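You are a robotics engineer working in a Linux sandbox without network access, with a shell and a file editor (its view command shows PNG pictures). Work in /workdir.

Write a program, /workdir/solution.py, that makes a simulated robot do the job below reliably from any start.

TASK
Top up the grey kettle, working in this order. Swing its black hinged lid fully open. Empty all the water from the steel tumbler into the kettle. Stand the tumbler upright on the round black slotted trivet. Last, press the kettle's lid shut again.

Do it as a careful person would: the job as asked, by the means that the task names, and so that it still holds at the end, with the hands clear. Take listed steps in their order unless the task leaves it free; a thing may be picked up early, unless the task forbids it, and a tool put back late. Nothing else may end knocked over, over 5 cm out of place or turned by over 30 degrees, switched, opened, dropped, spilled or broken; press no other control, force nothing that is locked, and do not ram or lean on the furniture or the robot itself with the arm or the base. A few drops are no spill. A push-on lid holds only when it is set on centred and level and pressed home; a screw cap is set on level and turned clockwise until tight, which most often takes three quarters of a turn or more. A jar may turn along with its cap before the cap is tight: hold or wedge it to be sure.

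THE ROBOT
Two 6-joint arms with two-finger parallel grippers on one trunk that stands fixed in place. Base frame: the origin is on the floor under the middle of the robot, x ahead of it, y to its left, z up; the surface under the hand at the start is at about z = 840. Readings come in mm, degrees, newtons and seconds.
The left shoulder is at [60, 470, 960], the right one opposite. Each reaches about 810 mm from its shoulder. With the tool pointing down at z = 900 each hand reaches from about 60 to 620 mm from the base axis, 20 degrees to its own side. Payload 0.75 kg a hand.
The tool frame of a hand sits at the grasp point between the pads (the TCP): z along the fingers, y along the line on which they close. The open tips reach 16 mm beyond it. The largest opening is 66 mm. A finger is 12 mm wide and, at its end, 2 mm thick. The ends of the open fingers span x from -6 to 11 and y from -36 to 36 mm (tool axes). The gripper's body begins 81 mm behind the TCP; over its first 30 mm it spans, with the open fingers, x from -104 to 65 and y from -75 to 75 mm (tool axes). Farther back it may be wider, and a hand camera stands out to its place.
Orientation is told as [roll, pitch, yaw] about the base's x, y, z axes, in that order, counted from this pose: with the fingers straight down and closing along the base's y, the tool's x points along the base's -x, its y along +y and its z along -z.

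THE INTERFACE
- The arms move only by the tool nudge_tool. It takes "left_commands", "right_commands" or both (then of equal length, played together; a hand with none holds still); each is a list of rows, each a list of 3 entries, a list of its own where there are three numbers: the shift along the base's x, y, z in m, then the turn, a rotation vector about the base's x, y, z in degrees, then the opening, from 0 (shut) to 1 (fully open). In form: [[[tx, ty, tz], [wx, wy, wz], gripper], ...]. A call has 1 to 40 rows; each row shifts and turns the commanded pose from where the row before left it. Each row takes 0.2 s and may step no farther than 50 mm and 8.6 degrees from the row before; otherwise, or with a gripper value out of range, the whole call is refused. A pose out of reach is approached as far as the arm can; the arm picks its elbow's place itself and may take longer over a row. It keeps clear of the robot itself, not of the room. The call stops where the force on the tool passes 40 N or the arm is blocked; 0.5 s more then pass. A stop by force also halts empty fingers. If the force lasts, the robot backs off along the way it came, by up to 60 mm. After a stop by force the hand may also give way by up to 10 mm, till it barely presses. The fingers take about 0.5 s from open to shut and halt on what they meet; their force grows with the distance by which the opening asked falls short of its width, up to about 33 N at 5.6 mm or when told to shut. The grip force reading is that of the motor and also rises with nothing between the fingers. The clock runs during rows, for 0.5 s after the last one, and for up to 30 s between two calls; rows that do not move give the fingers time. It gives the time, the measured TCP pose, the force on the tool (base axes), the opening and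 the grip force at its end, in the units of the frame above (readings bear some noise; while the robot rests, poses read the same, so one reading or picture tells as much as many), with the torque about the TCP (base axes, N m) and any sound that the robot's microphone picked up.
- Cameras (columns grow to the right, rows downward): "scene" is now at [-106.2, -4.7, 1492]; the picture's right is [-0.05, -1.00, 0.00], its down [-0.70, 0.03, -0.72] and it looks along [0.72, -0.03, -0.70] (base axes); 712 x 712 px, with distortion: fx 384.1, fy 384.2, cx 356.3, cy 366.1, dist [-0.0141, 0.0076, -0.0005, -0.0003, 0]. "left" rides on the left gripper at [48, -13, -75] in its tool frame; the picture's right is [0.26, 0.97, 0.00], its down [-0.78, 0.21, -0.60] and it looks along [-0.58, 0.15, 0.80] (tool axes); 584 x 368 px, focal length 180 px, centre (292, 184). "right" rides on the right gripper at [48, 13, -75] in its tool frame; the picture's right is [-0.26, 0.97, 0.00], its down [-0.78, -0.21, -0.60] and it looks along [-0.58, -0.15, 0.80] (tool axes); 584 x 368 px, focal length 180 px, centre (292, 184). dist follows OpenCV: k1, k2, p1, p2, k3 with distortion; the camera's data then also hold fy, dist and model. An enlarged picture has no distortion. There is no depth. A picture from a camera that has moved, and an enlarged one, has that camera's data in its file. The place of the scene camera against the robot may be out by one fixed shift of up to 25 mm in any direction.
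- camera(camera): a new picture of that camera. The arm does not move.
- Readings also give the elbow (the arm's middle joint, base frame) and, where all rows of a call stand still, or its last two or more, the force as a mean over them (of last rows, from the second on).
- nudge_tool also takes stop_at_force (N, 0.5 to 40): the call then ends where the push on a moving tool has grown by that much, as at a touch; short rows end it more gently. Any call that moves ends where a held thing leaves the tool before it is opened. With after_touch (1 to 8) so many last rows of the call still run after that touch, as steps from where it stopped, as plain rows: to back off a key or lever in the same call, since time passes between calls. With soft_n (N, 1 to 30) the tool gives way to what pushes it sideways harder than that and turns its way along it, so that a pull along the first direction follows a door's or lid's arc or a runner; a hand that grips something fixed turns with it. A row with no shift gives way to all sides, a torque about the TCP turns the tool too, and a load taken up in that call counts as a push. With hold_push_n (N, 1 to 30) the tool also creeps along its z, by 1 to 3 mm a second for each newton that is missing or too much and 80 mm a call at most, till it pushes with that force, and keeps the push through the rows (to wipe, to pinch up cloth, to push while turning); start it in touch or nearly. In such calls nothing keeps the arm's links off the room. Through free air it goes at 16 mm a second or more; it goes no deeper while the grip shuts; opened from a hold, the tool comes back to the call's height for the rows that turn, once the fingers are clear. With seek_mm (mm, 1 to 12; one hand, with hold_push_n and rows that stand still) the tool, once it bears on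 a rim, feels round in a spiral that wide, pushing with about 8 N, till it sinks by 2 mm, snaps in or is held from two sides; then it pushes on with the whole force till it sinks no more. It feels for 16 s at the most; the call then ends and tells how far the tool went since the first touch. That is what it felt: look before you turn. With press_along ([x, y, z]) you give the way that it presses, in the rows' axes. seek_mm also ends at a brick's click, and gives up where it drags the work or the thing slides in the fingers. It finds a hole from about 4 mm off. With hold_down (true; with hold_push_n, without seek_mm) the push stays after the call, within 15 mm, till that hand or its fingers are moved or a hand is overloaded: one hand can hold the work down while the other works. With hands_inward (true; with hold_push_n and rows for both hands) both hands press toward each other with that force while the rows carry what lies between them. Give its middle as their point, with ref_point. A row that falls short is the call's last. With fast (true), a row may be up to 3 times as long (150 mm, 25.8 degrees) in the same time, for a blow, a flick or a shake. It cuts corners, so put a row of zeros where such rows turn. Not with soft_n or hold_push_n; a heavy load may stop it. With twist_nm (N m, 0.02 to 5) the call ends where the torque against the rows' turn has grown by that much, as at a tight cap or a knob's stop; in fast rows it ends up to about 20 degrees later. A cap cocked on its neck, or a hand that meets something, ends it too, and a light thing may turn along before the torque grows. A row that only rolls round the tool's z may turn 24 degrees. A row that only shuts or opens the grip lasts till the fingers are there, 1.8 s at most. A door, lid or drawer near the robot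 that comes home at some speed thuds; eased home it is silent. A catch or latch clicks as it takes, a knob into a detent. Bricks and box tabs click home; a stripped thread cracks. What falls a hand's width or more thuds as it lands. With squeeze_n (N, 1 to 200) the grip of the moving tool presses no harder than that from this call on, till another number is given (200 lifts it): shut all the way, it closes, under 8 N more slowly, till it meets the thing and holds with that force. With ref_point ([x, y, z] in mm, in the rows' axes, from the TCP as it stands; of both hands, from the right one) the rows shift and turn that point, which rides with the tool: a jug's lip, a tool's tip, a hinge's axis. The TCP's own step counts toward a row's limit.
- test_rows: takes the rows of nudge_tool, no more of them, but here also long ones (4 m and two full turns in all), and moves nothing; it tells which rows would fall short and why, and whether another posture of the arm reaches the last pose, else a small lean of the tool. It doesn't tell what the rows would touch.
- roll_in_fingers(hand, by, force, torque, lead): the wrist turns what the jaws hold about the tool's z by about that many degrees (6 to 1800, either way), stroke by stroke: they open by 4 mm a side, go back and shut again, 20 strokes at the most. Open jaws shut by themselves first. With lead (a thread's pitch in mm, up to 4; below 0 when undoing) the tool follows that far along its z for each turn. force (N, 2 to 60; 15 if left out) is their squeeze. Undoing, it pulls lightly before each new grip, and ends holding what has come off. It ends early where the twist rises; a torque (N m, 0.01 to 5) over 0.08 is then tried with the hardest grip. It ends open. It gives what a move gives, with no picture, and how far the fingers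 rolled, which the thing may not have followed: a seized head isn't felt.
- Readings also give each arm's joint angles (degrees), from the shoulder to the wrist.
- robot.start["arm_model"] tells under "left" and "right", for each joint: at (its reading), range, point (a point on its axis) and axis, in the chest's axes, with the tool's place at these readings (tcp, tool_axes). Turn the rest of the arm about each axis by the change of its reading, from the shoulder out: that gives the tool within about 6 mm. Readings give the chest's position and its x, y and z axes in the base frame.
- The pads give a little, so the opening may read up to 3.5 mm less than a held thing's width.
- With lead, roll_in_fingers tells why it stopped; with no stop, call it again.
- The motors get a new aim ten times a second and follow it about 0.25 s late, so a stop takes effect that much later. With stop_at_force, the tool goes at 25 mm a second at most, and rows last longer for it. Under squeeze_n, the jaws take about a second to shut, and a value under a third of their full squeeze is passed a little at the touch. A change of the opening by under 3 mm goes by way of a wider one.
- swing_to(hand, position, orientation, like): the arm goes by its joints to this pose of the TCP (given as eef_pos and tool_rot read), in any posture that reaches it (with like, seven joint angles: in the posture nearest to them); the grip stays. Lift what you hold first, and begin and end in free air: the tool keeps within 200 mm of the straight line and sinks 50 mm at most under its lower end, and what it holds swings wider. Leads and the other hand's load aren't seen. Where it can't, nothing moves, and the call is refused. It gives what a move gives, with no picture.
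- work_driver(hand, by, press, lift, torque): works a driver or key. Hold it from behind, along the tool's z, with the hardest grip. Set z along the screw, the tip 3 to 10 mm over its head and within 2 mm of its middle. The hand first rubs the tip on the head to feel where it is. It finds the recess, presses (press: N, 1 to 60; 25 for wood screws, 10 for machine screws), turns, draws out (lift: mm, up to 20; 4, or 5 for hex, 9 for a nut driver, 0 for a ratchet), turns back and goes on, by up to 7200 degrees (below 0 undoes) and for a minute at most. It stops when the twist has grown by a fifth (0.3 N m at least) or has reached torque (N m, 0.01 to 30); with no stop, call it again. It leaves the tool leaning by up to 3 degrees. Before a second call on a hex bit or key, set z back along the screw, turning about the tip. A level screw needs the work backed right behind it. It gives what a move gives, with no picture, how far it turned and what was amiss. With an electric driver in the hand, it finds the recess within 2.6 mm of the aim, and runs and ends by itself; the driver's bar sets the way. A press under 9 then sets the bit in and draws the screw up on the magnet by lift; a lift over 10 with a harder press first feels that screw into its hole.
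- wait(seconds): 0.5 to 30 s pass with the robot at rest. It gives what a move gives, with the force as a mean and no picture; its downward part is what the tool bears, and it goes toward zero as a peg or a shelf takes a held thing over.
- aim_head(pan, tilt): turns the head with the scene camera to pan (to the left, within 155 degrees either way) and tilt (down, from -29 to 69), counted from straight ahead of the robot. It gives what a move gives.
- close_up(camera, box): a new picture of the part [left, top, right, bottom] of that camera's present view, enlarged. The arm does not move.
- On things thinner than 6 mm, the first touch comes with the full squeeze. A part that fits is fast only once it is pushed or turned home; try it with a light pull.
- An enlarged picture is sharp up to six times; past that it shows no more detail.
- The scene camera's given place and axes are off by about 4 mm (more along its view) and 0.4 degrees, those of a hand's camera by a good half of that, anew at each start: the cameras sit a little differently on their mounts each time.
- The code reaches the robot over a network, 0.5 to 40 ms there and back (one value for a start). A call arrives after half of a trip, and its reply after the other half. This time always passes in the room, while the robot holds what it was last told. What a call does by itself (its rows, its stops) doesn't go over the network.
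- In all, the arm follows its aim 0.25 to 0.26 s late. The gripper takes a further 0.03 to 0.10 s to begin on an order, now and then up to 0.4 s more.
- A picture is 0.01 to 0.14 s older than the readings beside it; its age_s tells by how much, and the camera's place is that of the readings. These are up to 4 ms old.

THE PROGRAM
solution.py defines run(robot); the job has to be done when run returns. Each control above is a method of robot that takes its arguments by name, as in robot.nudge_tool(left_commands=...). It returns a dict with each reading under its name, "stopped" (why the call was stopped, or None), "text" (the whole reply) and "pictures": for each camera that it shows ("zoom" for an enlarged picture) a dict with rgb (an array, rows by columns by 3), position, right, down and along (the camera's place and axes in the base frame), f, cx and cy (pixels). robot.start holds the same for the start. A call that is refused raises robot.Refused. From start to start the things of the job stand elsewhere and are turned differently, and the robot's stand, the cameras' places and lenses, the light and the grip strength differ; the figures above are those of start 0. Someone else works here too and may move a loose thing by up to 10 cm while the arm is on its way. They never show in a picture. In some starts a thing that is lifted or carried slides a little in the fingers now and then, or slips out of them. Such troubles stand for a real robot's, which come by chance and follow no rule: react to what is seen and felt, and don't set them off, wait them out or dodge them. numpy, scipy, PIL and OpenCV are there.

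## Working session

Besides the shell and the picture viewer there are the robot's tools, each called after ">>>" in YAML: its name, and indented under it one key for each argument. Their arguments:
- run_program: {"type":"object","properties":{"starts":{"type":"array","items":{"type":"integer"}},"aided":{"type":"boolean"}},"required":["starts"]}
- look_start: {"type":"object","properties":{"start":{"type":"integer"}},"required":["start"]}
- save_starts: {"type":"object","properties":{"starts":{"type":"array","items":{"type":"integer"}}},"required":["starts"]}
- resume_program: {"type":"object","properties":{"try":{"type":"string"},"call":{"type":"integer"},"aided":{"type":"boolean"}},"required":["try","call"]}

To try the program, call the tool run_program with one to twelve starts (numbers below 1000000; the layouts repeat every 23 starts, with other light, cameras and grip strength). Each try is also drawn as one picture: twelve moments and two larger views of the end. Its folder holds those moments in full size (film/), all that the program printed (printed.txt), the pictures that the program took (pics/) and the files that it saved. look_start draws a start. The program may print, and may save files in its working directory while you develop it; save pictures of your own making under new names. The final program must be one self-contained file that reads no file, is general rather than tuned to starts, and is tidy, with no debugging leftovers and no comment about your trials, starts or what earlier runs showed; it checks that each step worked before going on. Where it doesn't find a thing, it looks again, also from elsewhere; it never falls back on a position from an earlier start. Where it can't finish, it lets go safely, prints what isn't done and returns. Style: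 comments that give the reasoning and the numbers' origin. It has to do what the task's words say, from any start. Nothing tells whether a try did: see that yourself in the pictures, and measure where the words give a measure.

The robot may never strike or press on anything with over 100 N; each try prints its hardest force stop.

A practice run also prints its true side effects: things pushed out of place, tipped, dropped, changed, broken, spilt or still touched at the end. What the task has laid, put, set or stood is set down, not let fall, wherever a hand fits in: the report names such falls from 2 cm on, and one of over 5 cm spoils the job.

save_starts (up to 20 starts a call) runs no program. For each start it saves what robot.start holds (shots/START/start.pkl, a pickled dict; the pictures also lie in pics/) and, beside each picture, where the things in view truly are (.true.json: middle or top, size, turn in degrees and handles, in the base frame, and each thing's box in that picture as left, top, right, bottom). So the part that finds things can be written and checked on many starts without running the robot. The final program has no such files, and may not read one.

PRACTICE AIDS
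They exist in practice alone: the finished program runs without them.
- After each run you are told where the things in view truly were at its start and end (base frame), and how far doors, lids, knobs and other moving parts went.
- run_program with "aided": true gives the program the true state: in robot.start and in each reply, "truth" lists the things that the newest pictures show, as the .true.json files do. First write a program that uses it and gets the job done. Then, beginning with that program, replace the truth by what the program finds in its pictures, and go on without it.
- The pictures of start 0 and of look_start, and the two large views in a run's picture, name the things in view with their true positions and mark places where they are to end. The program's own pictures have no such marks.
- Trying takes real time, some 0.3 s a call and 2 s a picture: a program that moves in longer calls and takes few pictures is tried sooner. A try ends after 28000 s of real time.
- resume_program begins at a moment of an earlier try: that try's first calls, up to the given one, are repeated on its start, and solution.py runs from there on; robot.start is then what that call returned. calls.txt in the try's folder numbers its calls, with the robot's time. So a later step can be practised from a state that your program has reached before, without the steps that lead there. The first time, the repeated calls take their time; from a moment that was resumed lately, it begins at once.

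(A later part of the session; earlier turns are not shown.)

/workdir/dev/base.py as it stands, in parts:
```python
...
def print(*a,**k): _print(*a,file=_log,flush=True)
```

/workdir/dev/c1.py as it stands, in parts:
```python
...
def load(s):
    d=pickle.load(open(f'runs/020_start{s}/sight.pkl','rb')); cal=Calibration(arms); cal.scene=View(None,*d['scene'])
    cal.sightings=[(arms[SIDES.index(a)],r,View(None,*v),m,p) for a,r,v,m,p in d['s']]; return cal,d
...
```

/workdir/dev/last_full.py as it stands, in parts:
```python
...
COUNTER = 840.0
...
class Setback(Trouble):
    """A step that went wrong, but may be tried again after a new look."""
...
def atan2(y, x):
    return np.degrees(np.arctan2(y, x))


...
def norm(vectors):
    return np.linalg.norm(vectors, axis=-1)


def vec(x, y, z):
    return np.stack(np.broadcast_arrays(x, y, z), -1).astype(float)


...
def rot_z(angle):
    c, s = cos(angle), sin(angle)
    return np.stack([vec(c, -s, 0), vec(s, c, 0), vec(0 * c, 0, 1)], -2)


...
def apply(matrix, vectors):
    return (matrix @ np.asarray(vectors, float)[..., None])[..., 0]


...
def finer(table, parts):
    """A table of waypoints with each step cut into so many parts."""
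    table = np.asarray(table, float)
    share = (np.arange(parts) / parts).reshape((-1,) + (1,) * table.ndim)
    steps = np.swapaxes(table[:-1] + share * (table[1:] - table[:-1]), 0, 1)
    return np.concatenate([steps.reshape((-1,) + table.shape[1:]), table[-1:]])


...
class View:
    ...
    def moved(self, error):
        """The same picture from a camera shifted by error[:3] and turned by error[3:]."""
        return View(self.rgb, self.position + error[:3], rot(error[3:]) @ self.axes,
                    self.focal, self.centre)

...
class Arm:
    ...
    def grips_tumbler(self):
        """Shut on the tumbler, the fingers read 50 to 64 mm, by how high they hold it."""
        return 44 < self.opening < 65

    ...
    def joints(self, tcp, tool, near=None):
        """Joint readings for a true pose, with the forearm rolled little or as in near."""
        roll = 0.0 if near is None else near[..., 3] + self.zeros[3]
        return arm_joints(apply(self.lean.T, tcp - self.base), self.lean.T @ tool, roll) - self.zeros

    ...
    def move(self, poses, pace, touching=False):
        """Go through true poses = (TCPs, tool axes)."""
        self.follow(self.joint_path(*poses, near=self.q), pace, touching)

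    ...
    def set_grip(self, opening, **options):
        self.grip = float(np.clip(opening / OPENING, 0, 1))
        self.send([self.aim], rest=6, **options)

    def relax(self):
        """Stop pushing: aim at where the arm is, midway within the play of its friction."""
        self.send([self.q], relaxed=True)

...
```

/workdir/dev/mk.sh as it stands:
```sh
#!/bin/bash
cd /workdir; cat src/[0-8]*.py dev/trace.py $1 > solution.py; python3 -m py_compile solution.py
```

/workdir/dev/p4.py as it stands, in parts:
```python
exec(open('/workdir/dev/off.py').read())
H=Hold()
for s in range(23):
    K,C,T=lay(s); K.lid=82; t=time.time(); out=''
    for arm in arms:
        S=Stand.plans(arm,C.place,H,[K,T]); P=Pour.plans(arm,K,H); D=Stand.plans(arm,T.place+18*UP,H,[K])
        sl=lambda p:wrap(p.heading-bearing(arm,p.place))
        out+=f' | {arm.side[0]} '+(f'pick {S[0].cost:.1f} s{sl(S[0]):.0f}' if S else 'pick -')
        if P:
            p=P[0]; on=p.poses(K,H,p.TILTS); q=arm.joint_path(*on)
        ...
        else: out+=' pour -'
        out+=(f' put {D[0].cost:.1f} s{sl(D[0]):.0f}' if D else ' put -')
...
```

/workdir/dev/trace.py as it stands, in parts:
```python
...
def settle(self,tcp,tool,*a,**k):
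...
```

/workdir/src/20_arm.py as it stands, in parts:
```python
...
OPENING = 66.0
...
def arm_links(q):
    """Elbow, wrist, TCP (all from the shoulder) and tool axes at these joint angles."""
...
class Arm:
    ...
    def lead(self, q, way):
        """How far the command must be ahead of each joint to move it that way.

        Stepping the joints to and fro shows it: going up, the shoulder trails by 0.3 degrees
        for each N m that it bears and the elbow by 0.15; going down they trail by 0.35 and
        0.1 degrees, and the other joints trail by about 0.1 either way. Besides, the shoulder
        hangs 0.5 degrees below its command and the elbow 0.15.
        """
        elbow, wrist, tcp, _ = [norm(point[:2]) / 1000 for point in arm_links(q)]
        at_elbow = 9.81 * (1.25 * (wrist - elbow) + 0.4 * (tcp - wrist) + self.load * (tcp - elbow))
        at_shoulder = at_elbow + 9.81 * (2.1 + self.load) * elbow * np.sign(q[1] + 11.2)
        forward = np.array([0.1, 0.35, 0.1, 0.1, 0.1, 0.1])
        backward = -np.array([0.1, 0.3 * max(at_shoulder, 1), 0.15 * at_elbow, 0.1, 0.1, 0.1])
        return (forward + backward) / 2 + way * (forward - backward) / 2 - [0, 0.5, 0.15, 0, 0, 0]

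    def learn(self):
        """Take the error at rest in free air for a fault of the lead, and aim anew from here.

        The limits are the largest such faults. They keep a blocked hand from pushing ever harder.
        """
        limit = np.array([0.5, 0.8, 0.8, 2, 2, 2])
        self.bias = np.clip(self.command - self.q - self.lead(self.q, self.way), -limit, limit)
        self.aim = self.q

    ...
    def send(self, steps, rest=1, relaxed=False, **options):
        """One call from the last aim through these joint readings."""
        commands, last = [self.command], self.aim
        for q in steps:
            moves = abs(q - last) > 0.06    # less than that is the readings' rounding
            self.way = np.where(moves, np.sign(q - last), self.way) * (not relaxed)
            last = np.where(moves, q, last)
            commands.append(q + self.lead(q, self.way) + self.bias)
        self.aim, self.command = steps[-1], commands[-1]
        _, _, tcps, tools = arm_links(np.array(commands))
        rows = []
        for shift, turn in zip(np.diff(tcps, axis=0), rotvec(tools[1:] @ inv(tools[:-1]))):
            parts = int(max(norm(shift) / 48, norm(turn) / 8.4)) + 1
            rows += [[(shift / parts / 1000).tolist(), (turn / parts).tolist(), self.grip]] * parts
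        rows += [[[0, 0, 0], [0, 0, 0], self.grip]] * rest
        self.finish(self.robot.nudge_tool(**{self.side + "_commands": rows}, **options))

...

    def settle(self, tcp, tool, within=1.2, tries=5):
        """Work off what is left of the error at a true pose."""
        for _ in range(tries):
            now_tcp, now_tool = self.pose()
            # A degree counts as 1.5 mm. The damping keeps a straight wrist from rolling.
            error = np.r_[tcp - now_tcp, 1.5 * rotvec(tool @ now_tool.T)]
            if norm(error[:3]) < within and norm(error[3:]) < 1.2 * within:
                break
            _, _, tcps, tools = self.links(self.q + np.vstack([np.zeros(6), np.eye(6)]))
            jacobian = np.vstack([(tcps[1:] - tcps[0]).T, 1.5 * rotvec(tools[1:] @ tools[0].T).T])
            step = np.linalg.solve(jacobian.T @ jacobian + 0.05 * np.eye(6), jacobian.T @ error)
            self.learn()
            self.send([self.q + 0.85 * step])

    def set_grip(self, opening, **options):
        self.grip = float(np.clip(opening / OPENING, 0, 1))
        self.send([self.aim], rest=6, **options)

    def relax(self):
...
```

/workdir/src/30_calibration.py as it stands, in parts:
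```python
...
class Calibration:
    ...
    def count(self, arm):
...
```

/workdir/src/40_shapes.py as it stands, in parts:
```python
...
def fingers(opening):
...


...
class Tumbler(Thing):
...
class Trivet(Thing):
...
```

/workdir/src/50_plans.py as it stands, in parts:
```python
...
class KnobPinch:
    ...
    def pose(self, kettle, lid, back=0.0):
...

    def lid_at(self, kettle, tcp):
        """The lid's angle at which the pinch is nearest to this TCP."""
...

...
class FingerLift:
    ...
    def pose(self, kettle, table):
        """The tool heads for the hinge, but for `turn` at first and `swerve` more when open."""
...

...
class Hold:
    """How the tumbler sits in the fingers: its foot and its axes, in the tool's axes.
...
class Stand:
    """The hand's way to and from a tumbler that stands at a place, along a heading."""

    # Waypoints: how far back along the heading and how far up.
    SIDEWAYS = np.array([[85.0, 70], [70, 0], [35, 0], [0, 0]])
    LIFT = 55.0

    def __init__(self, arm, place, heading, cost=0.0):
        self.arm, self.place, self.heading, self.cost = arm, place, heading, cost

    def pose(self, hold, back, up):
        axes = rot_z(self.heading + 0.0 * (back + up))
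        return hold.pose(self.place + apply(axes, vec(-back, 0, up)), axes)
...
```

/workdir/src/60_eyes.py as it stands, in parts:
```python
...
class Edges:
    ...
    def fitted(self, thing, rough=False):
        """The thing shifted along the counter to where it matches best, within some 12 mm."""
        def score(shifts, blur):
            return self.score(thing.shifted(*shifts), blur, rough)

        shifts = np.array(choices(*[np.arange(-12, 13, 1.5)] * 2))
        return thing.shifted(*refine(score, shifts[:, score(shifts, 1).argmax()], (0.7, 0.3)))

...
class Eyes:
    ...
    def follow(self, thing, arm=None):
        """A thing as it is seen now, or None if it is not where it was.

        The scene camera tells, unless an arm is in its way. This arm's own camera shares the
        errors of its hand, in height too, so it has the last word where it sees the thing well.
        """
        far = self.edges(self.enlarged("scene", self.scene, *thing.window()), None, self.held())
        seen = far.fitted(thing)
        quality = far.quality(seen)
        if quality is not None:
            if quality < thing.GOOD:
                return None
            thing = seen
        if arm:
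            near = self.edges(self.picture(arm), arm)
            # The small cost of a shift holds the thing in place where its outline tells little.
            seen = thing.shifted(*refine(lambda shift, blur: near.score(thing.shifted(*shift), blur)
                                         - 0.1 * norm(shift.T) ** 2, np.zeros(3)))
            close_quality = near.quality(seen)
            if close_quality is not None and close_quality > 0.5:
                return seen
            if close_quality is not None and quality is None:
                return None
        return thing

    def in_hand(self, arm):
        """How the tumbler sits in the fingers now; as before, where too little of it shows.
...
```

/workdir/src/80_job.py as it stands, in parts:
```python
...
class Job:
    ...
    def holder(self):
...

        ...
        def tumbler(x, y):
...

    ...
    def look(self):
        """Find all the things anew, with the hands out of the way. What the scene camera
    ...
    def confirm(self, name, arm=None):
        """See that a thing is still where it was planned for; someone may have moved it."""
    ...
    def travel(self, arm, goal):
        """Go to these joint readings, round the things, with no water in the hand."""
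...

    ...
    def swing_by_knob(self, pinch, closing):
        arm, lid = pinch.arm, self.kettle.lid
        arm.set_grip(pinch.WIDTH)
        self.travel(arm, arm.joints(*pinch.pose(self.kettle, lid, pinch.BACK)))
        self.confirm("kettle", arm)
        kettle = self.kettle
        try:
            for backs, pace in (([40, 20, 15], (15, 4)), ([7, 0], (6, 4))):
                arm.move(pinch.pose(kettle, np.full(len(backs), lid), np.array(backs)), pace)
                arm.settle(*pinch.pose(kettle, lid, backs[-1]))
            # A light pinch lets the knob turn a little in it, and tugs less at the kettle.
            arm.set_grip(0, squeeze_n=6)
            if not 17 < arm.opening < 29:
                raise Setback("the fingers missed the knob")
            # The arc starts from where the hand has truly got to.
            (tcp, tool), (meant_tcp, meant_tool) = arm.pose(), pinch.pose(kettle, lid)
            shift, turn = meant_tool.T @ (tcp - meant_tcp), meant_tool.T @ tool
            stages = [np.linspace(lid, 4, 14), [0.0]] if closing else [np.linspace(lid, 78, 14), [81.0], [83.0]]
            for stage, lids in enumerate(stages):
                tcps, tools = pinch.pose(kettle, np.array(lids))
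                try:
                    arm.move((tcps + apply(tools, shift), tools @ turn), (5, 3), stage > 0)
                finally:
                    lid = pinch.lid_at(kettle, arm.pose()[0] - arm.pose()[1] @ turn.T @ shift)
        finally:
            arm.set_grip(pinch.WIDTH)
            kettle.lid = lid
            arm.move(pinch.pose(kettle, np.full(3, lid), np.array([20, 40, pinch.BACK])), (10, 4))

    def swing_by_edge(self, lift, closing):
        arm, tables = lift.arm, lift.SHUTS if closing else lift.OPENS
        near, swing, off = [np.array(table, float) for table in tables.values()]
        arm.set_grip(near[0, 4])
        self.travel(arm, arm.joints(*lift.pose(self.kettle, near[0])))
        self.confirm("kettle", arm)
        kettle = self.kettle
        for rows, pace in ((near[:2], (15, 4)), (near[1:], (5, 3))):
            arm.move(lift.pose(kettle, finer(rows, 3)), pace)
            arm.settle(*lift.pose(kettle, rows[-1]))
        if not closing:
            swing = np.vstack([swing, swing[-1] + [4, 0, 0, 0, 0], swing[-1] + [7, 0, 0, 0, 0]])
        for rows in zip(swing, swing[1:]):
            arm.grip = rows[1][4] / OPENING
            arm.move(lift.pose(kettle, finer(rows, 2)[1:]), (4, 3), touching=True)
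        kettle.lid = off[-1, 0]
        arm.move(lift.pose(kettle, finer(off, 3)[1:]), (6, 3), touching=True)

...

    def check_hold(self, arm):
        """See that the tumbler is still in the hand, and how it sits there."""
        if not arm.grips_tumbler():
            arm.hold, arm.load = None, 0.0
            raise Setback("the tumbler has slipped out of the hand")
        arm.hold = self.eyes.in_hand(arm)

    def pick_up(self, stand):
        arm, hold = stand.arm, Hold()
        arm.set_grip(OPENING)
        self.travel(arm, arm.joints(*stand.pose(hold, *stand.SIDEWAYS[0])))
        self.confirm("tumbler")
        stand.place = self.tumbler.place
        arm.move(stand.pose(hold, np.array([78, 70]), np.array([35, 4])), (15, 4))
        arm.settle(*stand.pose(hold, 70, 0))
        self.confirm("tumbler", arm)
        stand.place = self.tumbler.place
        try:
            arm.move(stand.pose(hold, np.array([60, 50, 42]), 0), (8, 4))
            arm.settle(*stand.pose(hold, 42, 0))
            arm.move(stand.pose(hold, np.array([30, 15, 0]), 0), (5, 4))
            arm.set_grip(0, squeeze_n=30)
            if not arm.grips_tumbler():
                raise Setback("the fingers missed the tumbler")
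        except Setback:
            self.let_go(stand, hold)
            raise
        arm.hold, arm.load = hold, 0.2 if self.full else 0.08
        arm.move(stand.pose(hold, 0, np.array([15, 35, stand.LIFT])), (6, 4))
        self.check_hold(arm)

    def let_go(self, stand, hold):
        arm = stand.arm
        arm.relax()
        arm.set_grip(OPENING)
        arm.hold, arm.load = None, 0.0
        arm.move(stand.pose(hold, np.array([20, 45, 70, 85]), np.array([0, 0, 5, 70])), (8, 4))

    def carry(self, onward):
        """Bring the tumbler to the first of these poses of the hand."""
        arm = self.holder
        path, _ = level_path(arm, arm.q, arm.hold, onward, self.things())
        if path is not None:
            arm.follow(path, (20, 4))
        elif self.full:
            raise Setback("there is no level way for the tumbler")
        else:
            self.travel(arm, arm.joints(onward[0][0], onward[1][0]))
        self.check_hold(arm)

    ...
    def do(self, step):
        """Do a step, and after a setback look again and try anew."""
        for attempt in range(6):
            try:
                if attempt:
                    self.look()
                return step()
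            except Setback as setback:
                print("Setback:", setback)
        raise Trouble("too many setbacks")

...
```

View /workdir/dev/a.png

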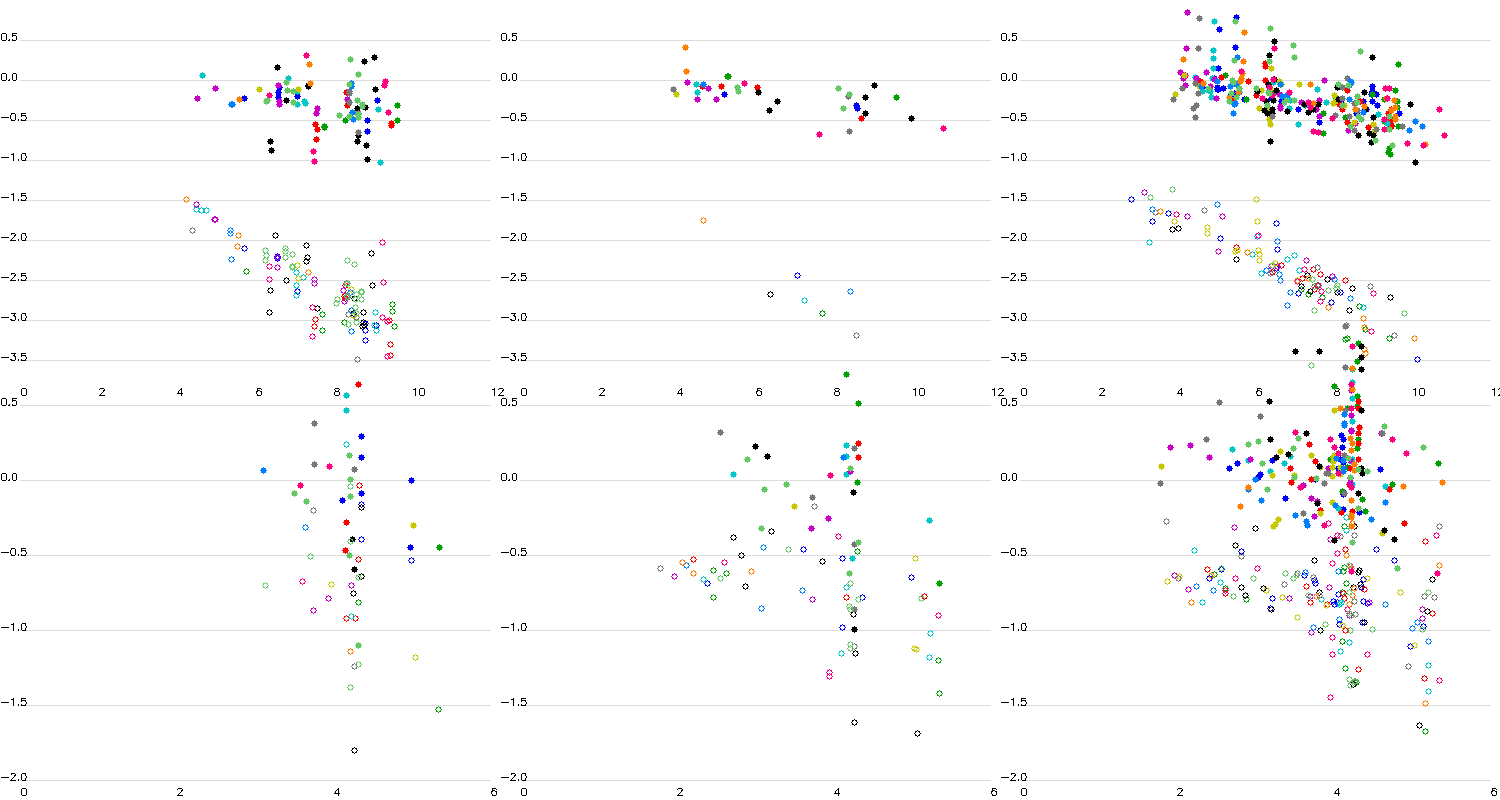

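```bash
cd /workdir && cat > dev/h5.py <<'E'
import pickle,numpy as np
np.set_printoptions(precision=2,suppress=True,linewidth=200)
R=pickle.load(open('dev/R.pkl','rb'))
for j in range(6):
    P=[]
    for a,b in zip(R,R[1:]):
        if a['run']==b['run'] and a['side']==b['side'] and a['settle'] and b['settle'] and a['w'][j]==-b['w'][j]!=0 and a['dq'][j]*a['w'][j]>.15 and b['dq'][j]*b['w'][j]>.15:
            P.append((int(a['run']),a['t'][j] if j<3 else 0,(a['off'][j]-b['off'][j])*a['w'][j]))
    P=np.array(P)
    if not len(P): continue
    print('joint',j,len(P),'width',P[:,2].mean().round(2),P[:,2].std().round(2))
    if j in(1,2):
        c=np.polyfit(P[:,1],P[:,2],1); print('  fit',c,(P[:,2]-np.polyval(c,P[:,1])).std())
        for r in np.unique(P[:,0]):
            p=P[P[:,0]==r]; print('   ',int(r),len(p),'T',p[:,1].mean().round(1),'w',p[:,2])
for j in (1,2):
  for w in(1,-1):
    P=np.array([(r['t'][j],r['off'][j]) for r in R if r['w'][j]==w and r['dq'][j]*w>.15 and (r['settle'] or r['steps']>1)])
    for _ in range(3):
        c=np.polyfit(*P.T,1); e=P[:,1]-np.polyval(c,P[:,0]); P=P[abs(e)<2.5*e.std()]
    print(j,w,c,e.std())
for j in (0,3,4,5):
  for w in(1,-1):
    P=np.array([r['off'][j] for r in R if r['w'][j]==w and r['dq'][j]*w>.15 and (r['settle'] or r['steps']>1)]); print(j,w,np.percentile(P,[10,50,90]))
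E
python3 dev/h5.py
```

```text
joint 0 7 width 0.08 0.08
joint 1 151 width 2.29 0.34
  fit [0.22 0.59] 0.21479415310805744
    29 11 T 7.6 w [2.53 2.62 2.48 2.61 2.81 1.87 2.44 2.01 2.08 2.05 2.11]
    36 8 T 8.7 w [2.53 2.48 2.77 2.58 2.39 2.35 2.34 2.53]
    37 12 T 8.5 w [2.55 2.41 2.25 2.41 2.46 2.76 2.74 2.87 2.38 2.25 2.33 2.53]
    38 11 T 7.6 w [2.39 2.26 2.42 2.25 2.17 2.48 2.1  2.04 2.7  2.53 1.68]
    39 14 T 6.4 w [2.13 2.07 2.13 1.32 1.33 2.38 2.52 1.49 1.63 1.63 2.04 2.08 1.95 2.14]
    40 5 T 8.2 w [2.21 2.54 2.53 2.21 2.19]
    41 25 T 8.0 w [2.62 2.04 2.09 2.27 2.72 2.56 3.14 2.49 2.44 2.05 2.46 2.25 1.8  1.75 1.86 1.67 2.09 2.2  2.16 2.15 2.   2.37 2.04 2.23 2.15]
    42 11 T 8.4 w [2.51 2.55 2.38 2.4  2.54 3.07 2.53 2.05 2.24 2.48 2.65]
    43 9 T 7.1 w [1.6  1.57 1.57 1.94 2.58 2.62 2.84 2.65 2.73]
    44 4 T 6.2 w [1.6  1.69 2.36 2.6 ]
    45 10 T 8.5 w [1.82 2.18 2.31 2.29 2.9  2.47 2.52 2.01 2.62 3.06]
    54 31 T 7.8 w [2.6  2.25 2.31 2.59 2.77 2.66 2.49 2.21 2.51 2.37 1.84 2.38 2.75 1.99 1.93 1.94 1.88 2.34 2.35 2.33 2.41 2.08 1.97 2.08 2.11 2.05 2.06 2.21 2.04 2.35 2.64]
joint 2 42 width 0.41 0.3
  fit [0.07 0.11] 0.30083208031921915
    29 8 T 4.6 w [0.31 0.55 0.31 0.46 0.2  0.09 0.53 0.39]
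    36 3 T 5.0 w [0.84 0.75 0.79]
    37 5 T 4.3 w [0.31 0.45 0.19 0.67 0.77]
    38 3 T 4.2 w [-0.2   0.33  0.39]
    39 3 T 4.0 w [0.53 0.55 0.76]
    40 2 T 5.0 w [0.22 0.88]
    41 3 T 4.3 w [0.67 0.55 0.81]
    42 4 T 3.9 w [0.38 0.28 0.31 0.58]
    43 1 T 3.1 w [0.51]
    54 10 T 4.1 w [ 0.59 -0.46  0.21  0.49  0.76  0.38  0.37  0.23 -0.46  0.13]
joint 3 58 width -0.18 0.41
joint 4 48 width -0.02 0.2
joint 5 51 width -0.19 0.39
1 1 [-0.09  0.37] 0.1935478840300045
1 -1 [-0.26 -0.59] 0.20655977971302458
2 1 [-0.05  0.25] 0.283500512337951
2 -1 [-0.12 -0.32] 0.2544462696441696
0 1 [-0.06  0.13  0.27]
0 -1 [-0.29 -0.13  0.01]
3 1 [-0.58  0.1   0.55]
3 -1 [-0.73 -0.15  0.39]
4 1 [-0.37  0.05  0.38]
4 -1 [-0.74 -0.36  0.05]
5 1 [-0.39  0.08  0.58]
5 -1 [-0.53 -0.09  0.42]
```

```bash
cd /workdir && cat > dev/sub.py <<'E'
def sub(f,a,b):
    f='/workdir/src/'+f; s=open(f).read(); assert s.count(a)==1,(f,a,s.count(a)); open(f,'w').write(s.replace(a,b))
def between(f,a,b,new):
    f='/workdir/src/'+f; s=open(f).read(); i=s.index(a); j=s.index(b,i); open(f,'w').write(s[:i]+new+s[j:])
E
python3 - <<'E'
exec(open('/workdir/dev/sub.py').read())
between('20_arm.py','        Stepping the joints to and fro','    def learn(self)','''        Stepping the joints to and fro shows it. Friction leaves the shoulder and the elbow a
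        play that grows with the torque that they bear, to 2.3 degrees or 20 mm at full stretch.
        The play is taken a little small, so that a joint that turns back does not overshoot.
        """
        elbow, wrist, tcp, _ = [norm(point[:2]) / 1000 for point in arm_links(q)]
        # Torques in N m, from the kg that the links' ends bear.
        at_elbow = 9.81 * (1.25 * (wrist - elbow) + 0.4 * (tcp - wrist) + self.load * (tcp - elbow))
        at_shoulder = max(at_elbow + 9.81 * (2.1 + self.load) * elbow * np.sign(q[1] + 11.2), 1)
        forward = np.array([0.07, 0.3 - 0.085 * at_shoulder, 0.1 - 0.05 * at_elbow, 0.05, -0.05, 0.05])
        backward = -np.array([0.07, 0.45 + 0.265 * at_shoulder, 0.2 + 0.1 * at_elbow, 0.05, 0.2, 0.05])
        return (forward + backward) / 2 + way * (forward - backward) / 2

''')
sub('20_arm.py','''            moves = abs(q - last) > 0.06    # less than that is the readings' rounding''','''            moves = abs(q - last) > 0.1     # less than that is the readings' rounding''')
sub('20_arm.py','within=1.2, tries=5','within=1.7, tries=8')
sub('20_arm.py','''            self.send([self.q + 0.85 * step])''','''            self.send([self.q + 0.8 * step], rest=2)''')
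sub('20_arm.py','''        self.grip = float(np.clip(opening / OPENING, 0, 1))
        self.send([self.aim], rest=6, **options)
''','''        """Work the fingers. The arm waits midway in its play, where it does not creep."""
        self.grip = float(np.clip(opening / OPENING, 0, 1))
        self.send([self.aim], rest=6, relaxed=True, **options)
''')
E
grep -n "set_grip\|relax" src/*.py
```

```text
src/20_arm.py:198:    def send(self, steps, rest=1, relaxed=False, **options):
src/20_arm.py:203:            self.way = np.where(moves, np.sign(q - last), self.way) * (not relaxed)
src/20_arm.py:251:    def set_grip(self, opening, **options):
src/20_arm.py:254:        self.send([self.aim], rest=6, relaxed=True, **options)
src/20_arm.py:256:    def relax(self):
src/20_arm.py:258:        self.send([self.q], relaxed=True)
src/80_job.py:141:        arm.set_grip(pinch.WIDTH)
src/80_job.py:150:            arm.set_grip(0, squeeze_n=6)
src/80_job.py:164:            arm.set_grip(pinch.WIDTH)
src/80_job.py:171:        arm.set_grip(near[0, 4])
src/80_job.py:201:        arm.set_grip(0)
src/80_job.py:244:        arm.set_grip(OPENING)
src/80_job.py:256:            arm.set_grip(0, squeeze_n=30)
src/80_job.py:268:        arm.relax()
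src/80_job.py:269:        arm.set_grip(OPENING)
```

```bash
cd /workdir && for d in runs/023* runs/025*; do echo -n "$(basename $d | cut -c10-): "; awk '/q Tumbler/ && /858\. *\]/ && $NF!="hand"{if($NF>m)m=$NF} END{printf "%s  ", m}' $d/log.txt; done; echo; grep -h "q Kettle" runs/025*/log.txt | awk '{q=($NF=="hand")?$(NF-1)" hand":$NF; print q}' | sort | uniq -c | awk '{printf "%s:%s%s  ",$2,$1,$3}'; echo; grep -h "fetch Pour" runs/023*/log.txt runs/025*/log.txt | sed 's/.*heights//' | cut -c1-110
```

```text
23: 0.5  24: 0.56  25: 0.55  26: 0.54  27: 0.49  28: 0.43  29:   30: 0.56  31: 0.57  32: 0.51  33: 0.52  35: 0.53  29: 0.45  36: 0.52  37: 0.48  38: 0.55  39: 0.54  40: 0.48  41: 0.48  42: 0.46  43: 0.46  44: 0.49  45: 0.54  54: 0.4  
0.16:3  0.17:1  0.22:1  0.36:1hand  0.41:1  0.41:3hand  0.45:2  0.46:2  0.47:2  0.47:1hand  0.48:1hand  0.49:2  0.5:2  0.5:1hand  0.51:4  0.51:1hand  0.52:1  0.53:1hand  0.54:1hand  0.55:5  0.56:6  0.57:2  0.58:3  0.58:2hand  0.59:9  0.59:1hand  0.6:6  0.61:5  0.61:1hand  0.62:15  0.62:2hand  0.63:10  0.64:10  0.64:2hand  0.65:9  0.65:2hand  0.66:9  0.67:11  0.67:1hand  0.68:4  0.69:9  0.69:2hand  0.7:7  0.71:3  0.71:1hand  0.73:2  0.73:1hand  0.74:3  0.74:1hand  0.76:2  0.78:2  0.81:1  0.83:1  None:3  
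': [114.0, 109.4, 100.6, 83.0, 71.8, 60.4, 50.5, 63.7, 77.0, 82.1, 84.8, 88.4], 'cost': 1.5}
': [114.0, 109.1, 97.2, 82.6, 73.9, 68.3, 77.4, 86.5, 97.1, 102.3, 113.9, 125.7], 'cost': 3.3}
': [114.0, 109.4, 94.9, 77.3, 65.6, 57.6, 52.5, 52.6, 64.1, 72.8, 87.2, 88.2], 'cost': 1.9}
': [114.0, 109.4, 100.9, 83.3, 69.7, 56.6, 48.5, 38.7, 51.3, 59.3, 62.5, 74.1], 'cost': 2.5}
': [114.0, 109.4, 97.9, 80.3, 69.7, 58.3, 46.8, 44.0, 58.4, 72.8, 87.2, 88.2], 'cost': 1.2}
': [114.0, 104.9, 85.7, 77.2, 69.2, 58.7, 55.4, 51.3, 52.2, 55.2, 51.3, 49.5], 'cost': 1.8}
': [114.0, 109.4, 97.9, 80.3, 68.6, 57.3, 46.4, 38.0, 45.0, 59.4, 73.8, 88.2], 'cost': 5.1}
': [219.0, 214.5, 196.2, 182.8, 179.6, 173.8, 167.5, 163.0, 161.0, 161.0, 160.1, 158.3], 'cost': 10.6}
': [147.6, 128.4, 109.2, 91.6, 75.6, 61.2, 67.3, 75.5, 84.9, 92.2, 103.2, 114.7], 'cost': 4.8}
': [114.0, 109.5, 101.0, 87.1, 72.1, 67.3, 75.7, 85.6, 96.7, 108.0, 119.9, 132.0], 'cost': 5.6}
': [169.9, 150.7, 131.5, 113.9, 97.9, 83.5, 69.1, 74.0, 82.6, 90.4, 99.1, 111.2], 'cost': 2.5}
': [114.0, 109.4, 94.9, 77.7, 69.1, 57.7, 47.1, 38.2, 45.0, 59.4, 73.8, 88.2], 'cost': 4.8}
': [114.0, 109.5, 101.0, 84.1, 68.1, 57.2, 55.3, 54.7, 56.0, 62.1, 76.5, 90.9], 'cost': 0.9}
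': [219.0, 199.8, 180.6, 168.4, 156.8, 148.9, 143.4, 144.1, 144.6, 144.6, 144.1, 140.1], 'cost': 5.1}
': [114.0, 109.4, 94.9, 77.6, 68.9, 56.9, 45.9, 44.0, 58.4, 72.8, 87.2, 88.2], 'cost': 1.9}
': [114.0, 109.4, 100.6, 83.0, 70.6, 60.0, 47.7, 50.3, 64.7, 66.4, 78.0, 84.4], 'cost': 2.4}
': [114.0, 108.7, 94.9, 81.2, 72.5, 61.8, 50.0, 39.9, 34.8, 32.1, 30.0, 28.2], 'cost': 1.3}
': [204.0, 188.5, 178.0, 169.4, 167.1, 170.8, 164.3, 162.7, 162.9, 159.2, 155.6, 148.1], 'cost': 13.6}
': [114.0, 109.4, 90.2, 78.4, 62.4, 59.5, 71.7, 80.9, 91.0, 101.9, 110.8, 122.9], 'cost': 4.2}
': [114.0, 109.5, 98.0, 80.4, 72.6, 69.1, 62.0, 58.0, 56.4, 56.7, 64.5, 78.9], 'cost': 1.6}
': [114.0, 109.5, 101.0, 83.4, 70.0, 63.1, 56.6, 51.8, 52.9, 47.1, 46.4, 41.8], 'cost': 2.1}
': [114.0, 109.1, 91.2, 73.6, 57.6, 55.0, 52.0, 48.2, 52.7, 56.5, 59.3, 61.2], 'cost': 3.7}
': [219.0, 214.5, 196.2, 183.1, 179.8, 175.0, 167.7, 163.1, 161.0, 161.0, 160.1, 158.3], 'cost': 10.8}
```

```bash
cd /workdir && python3 - <<'E'
exec(open('/workdir/dev/sub.py').read())
sub('60_eyes.py','within some 12 mm."""','within some 20 mm."""')
sub('60_eyes.py','np.arange(-12, 13, 1.5)] * 2','np.arange(-21, 22, 1.5)] * 2')
sub('60_eyes.py','''            if close_quality is not None and quality is None:
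                return None
''','''            if close_quality is not None and close_quality < (0.25 if quality else thing.GOOD):
                return None
''')
sub('50_plans.py','''    # Waypoints: how far back along the heading and how far up.
    SIDEWAYS = np.array([[85.0, 70], [70, 0], [35, 0], [0, 0]])''','''    # Waypoints: how far back along the heading and how far up. At the first, all of the hand
    # is higher than the tumbler, wherever that may have been moved.
    SIDEWAYS = np.array([[85.0, 95], [70, 0], [35, 0], [0, 0]])''')
between('80_job.py','    def check_hold(self','    def carry(self','''    def check_hold(self, arm):
        """See that the tumbler is in the hand, and how it sits there."""
        if not arm.grips_tumbler():
            self.let_go(arm)
            raise Setback("the tumbler is not in the hand")
        arm.hold = self.eyes.in_hand(arm)

    def pick_up(self, stand):
        arm, hold = stand.arm, Hold()
        arm.set_grip(OPENING)
        self.travel(arm, arm.joints(*stand.pose(hold, *stand.SIDEWAYS[0])))
        self.confirm("tumbler")
        stand.place = self.tumbler.place
        arm.move(stand.pose(hold, np.array([78, 70]), np.array([45, 4])), (15, 4))
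        arm.settle(*stand.pose(hold, 70, 0))
        self.confirm("tumbler", arm)
        stand.place = self.tumbler.place
        try:
            # The open fingers pass the tumbler by 4 mm on each side, so the aim is made good
            # just before their tips reach it.
            arm.move(stand.pose(hold, np.array([60, 50, 42]), 0), (8, 4))
            arm.settle(*stand.pose(hold, 42, 0))
            arm.move(stand.pose(hold, np.array([30, 15, 0]), 0), (5, 4))
            arm.set_grip(0, squeeze_n=30)
            if not arm.grips_tumbler():
                raise Setback("the fingers missed the tumbler")
        except Setback:
            self.let_go(arm)
            raise
        arm.hold, arm.load = hold, 0.2 if self.full else 0.08
        arm.move(stand.pose(hold, 0, np.array([15, 35, stand.LIFT])), (6, 4))
        self.check_hold(arm)

    def let_go(self, arm):
        """Open the hand, and if it is as low as the tumbler, draw it back level and then up."""
        arm.relax()
        arm.set_grip(OPENING)
        arm.hold, arm.load = None, 0.0
        tcp, tool = arm.pose()
        if tcp[2] < COUNTER + Trivet.HEIGHT + Tumbler.HEIGHT + 20:
            back, up = finer(Stand.SIDEWAYS[::-1], 2)[1:].T
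            way = apply(rot_z(atan2(tool[1, 2], tool[0, 2])), vec(-back, 0, up + back / 20))
            arm.move((tcp + way, [tool] * len(way)), (8, 4))

''')
sub('80_job.py','''        self.let_go(stand, hold)
        self.look()''','''        self.let_go(arm)
        self.look()''')
sub('80_job.py','''                if attempt:
                    self.look()
''','''                if attempt and self.holder:
                    self.holder.set_grip(0)
                    self.check_hold(self.holder)
                if attempt:
                    self.look()
''')
between('80_job.py','            stages = [np.linspace','    def swing_by_edge','''            # The last degrees are taken without learning, since the lid may be at its stop.
            stages = [np.linspace(lid, 4, 14), [0.0]] if closing else [np.linspace(lid, 78, 14), [81.0], [83.0]]
            for stage, lids in enumerate(stages):
                tcps, tools = pinch.pose(kettle, np.array(lids))
                try:
                    arm.move((tcps + apply(tools, shift), tools @ turn), (5, 3), stage > 0)
                except Setback:
                    if stage:               # at the stop the knob may well slip from the pinch
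                        break
                    raise
                finally:
                    lid = pinch.lid_at(kettle, arm.pose()[0] - arm.pose()[1] @ turn.T @ shift)
        finally:
            arm.set_grip(pinch.WIDTH)
            kettle.lid = lid
            arm.move(pinch.pose(kettle, np.full(3, lid), np.array([20, 40, pinch.BACK])), (10, 4))

''')
E
python3 dev/p4.py 2>&1 | cut -c1-230; dev/mk.sh
```

```text
0 1.5  | l pick 0.1 s0 pour 3.3 s40 a75 d0 aim0,-18 h103-99 e58 put - carry 1.4 | r pick 0.0 s0 pour 1.6 s-10 a75 d25 aim6,0 h58-81 e74 put 0.0 s0 carry 1.0 0.9
1 0.8  | l pick 0.1 s0 pour 0.6 s-10 a75 d0 aim6,0 h58-45 e75 put - carry 1.3 | r pick 0.8 s-36 pour 3.3 s20 a-90 d-25 aim13,14 h61-108 e55 put 0.0 s0 carry 1.7 1.1
2 1.3  | l pick 1.0 s36 pour 1.6 s40 a60 d25 aim6,0 h60-55 e75 put - carry 2.0 | r pick 0.5 s-24 pour 1.2 s20 a-90 d0 aim6,0 h68-90 e67 put 0.8 s-36 carry 1.1 2.0
3 1.1  | l pick 0.0 s0 pour 4.3 s10 a75 d25 aim13,-14 h123-102 e55 put - carry 1.0 | r pick 0.0 s0 pour 1.9 s10 a105 d0 aim6,0 h86-82 e56 put 0.7 s36 carry 1.2 1.3
4 0.7  | l pick - pour 2.2 s30 a60 d25 aim6,0 h71-91 e64 put - | r pick 0.8 s36 pour 1.3 s-10 a75 d25 aim6,0 h58-73 e62 put 0.0 s0 carry 1.7 0.8
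5 0.9  | l pick 0.0 s0 pour 1.9 s-10 a75 d25 aim6,0 h62-99 e67 put - carry 0.9 | r pick 0.0 s0 pour 1.5 s20 a-90 d0 aim20,0 h60-53 e64 put 0.6 s36 carry 0.9 1.1
6 0.9  | l pick 0.0 s0 pour 0.8 s10 a-75 d0 aim6,0 h58-59 e85 put - carry 1.1 | r pick 0.0 s0 pour 5.2 s0 a-75 d-25 aim0,18 h69-99 e42 put 0.7 s36 carry 0.7 1.8
7 0.7  | l pick 0.0 s0 pour 1.1 s10 a-75 d-25 aim6,0 h58-59 e65 put - carry 1.2 | r pick 0.6 s-36 pour 5.2 s-20 a-75 d0 aim0,18 h69-99 e42 put 0.9 s-36 carry 1.5 1.4
8 0.4  | l pick 0.0 s0 pour 6.4 s-10 a-75 d0 aim0,18 h153-136 e49 put - carry 1.7 | r pick 0.0 s0 pour - put 0.6 s-36
9 0.5  | l pick 0.0 s0 pour 2.3 s40 a60 d25 aim6,0 h60-91 e72 put - carry 2.0 | r pick 0.6 s-36 pour - put 0.0 s0
10 0.5  | l pick 0.0 s0 pour 1.7 s-20 a90 d0 aim6,0 h68-108 e69 put - carry 1.4 | r pick 0.9 s-36 pour - put 0.0 s0
11 0.6  | l pick 0.7 s36 pour 0.9 s-20 a90 d0 aim6,0 h69-64 e102 put 0.3 s0 carry 1.4 1.6 | r pick 0.0 s0 pour - put 0.0 s0
12 1.1  | l pick 0.6 s36 pour 2.4 s20 a60 d25 aim6,0 h82-91 e60 put 0.0 s0 carry 1.4 1.1 | r pick 0.0 s0 pour 7.6 s-10 a105 d0 aim13,-14 h86-71 e35 put 0.0 s0 carry 1.9 1.7
13 0.6  | l pick 0.0 s0 pour 1.7 s-20 a90 d0 aim6,0 h68-108 e61 put 0.0 s0 carry 0.8 1.3 | r pick 0.3 s-24 pour - put 0.1 s0
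14 0.5  | l pick 0.0 s0 pour 4.4 s20 a60 d25 aim0,-18 h112-92 e53 put 0.0 s0 carry 1.4 1.6 | r pick 0.3 s-24 pour - put 0.5 s0
15 0.8  | l pick 0.3 s24 pour 2.4 s40 a60 d25 aim6,0 h73-91 e61 put - carry 1.0 | r pick 0.5 s-24 pour 1.1 s-10 a75 d25 aim6,0 h58-59 e66 put 0.7 s36 carry 0.9 1.7
16 0.8  | l pick 0.3 s24 pour 3.3 s40 a75 d0 aim13,-14 h111-102 e69 put - carry 1.1 | r pick 0.7 s-36 pour 1.1 s-10 a75 d25 aim6,0 h58-59 e82 put 1.2 s-48 carry 1.2 2.0
17 0.9  | l pick 0.3 s24 pour 1.8 s-10 a60 d0 aim6,0 h75-91 e73 put - carry 1.5 | r pick 0.9 s-36 pour 1.1 s20 a-90 d0 aim6,0 h68-87 e70 put 0.0 s0 carry 2.0 1.3
18 0.6  | l pick 0.0 s0 pour 7.5 s0 a-75 d-25 aim0,18 h137-114 e40 put - carry 1.7 | r pick 0.1 s0 pour - put 0.0 s0
19 0.9  | l pick 0.0 s0 pour 0.8 s10 a-75 d0 aim6,0 h58-45 e87 put - carry 1.3 | r pick 0.8 s-36 pour 2.8 s-20 a-75 d0 aim6,0 h63-99 e53 put 1.1 s-48 carry 2.1 1.8
20 1.0  | l pick 0.0 s0 pour 1.6 s40 a60 d25 aim6,0 h58-55 e75 put - carry 1.7 | r pick 0.4 s0 pour 1.3 s20 a-90 d0 aim6,0 h69-56 e55 put 0.6 s-36 carry 0.9 1.8
21 1.0  | l pick 0.0 s0 pour 0.6 s-10 a75 d0 aim6,0 h58-48 e66 put - carry 0.9 | r pick 0.4 s0 pour 2.3 s-20 a-90 d0 aim13,14 h63-47 e58 put 0.5 s0 carry 0.9 1.6
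22 0.9  | l pick 0.0 s0 pour 1.1 s40 a75 d0 aim6,0 h59-59 e64 put - carry 1.5 | r pick 0.0 s0 pour 3.5 s10 a-90 d0 aim13,14 h68-53 e45 put 0.0 s0 carry 0.7 1.2
```

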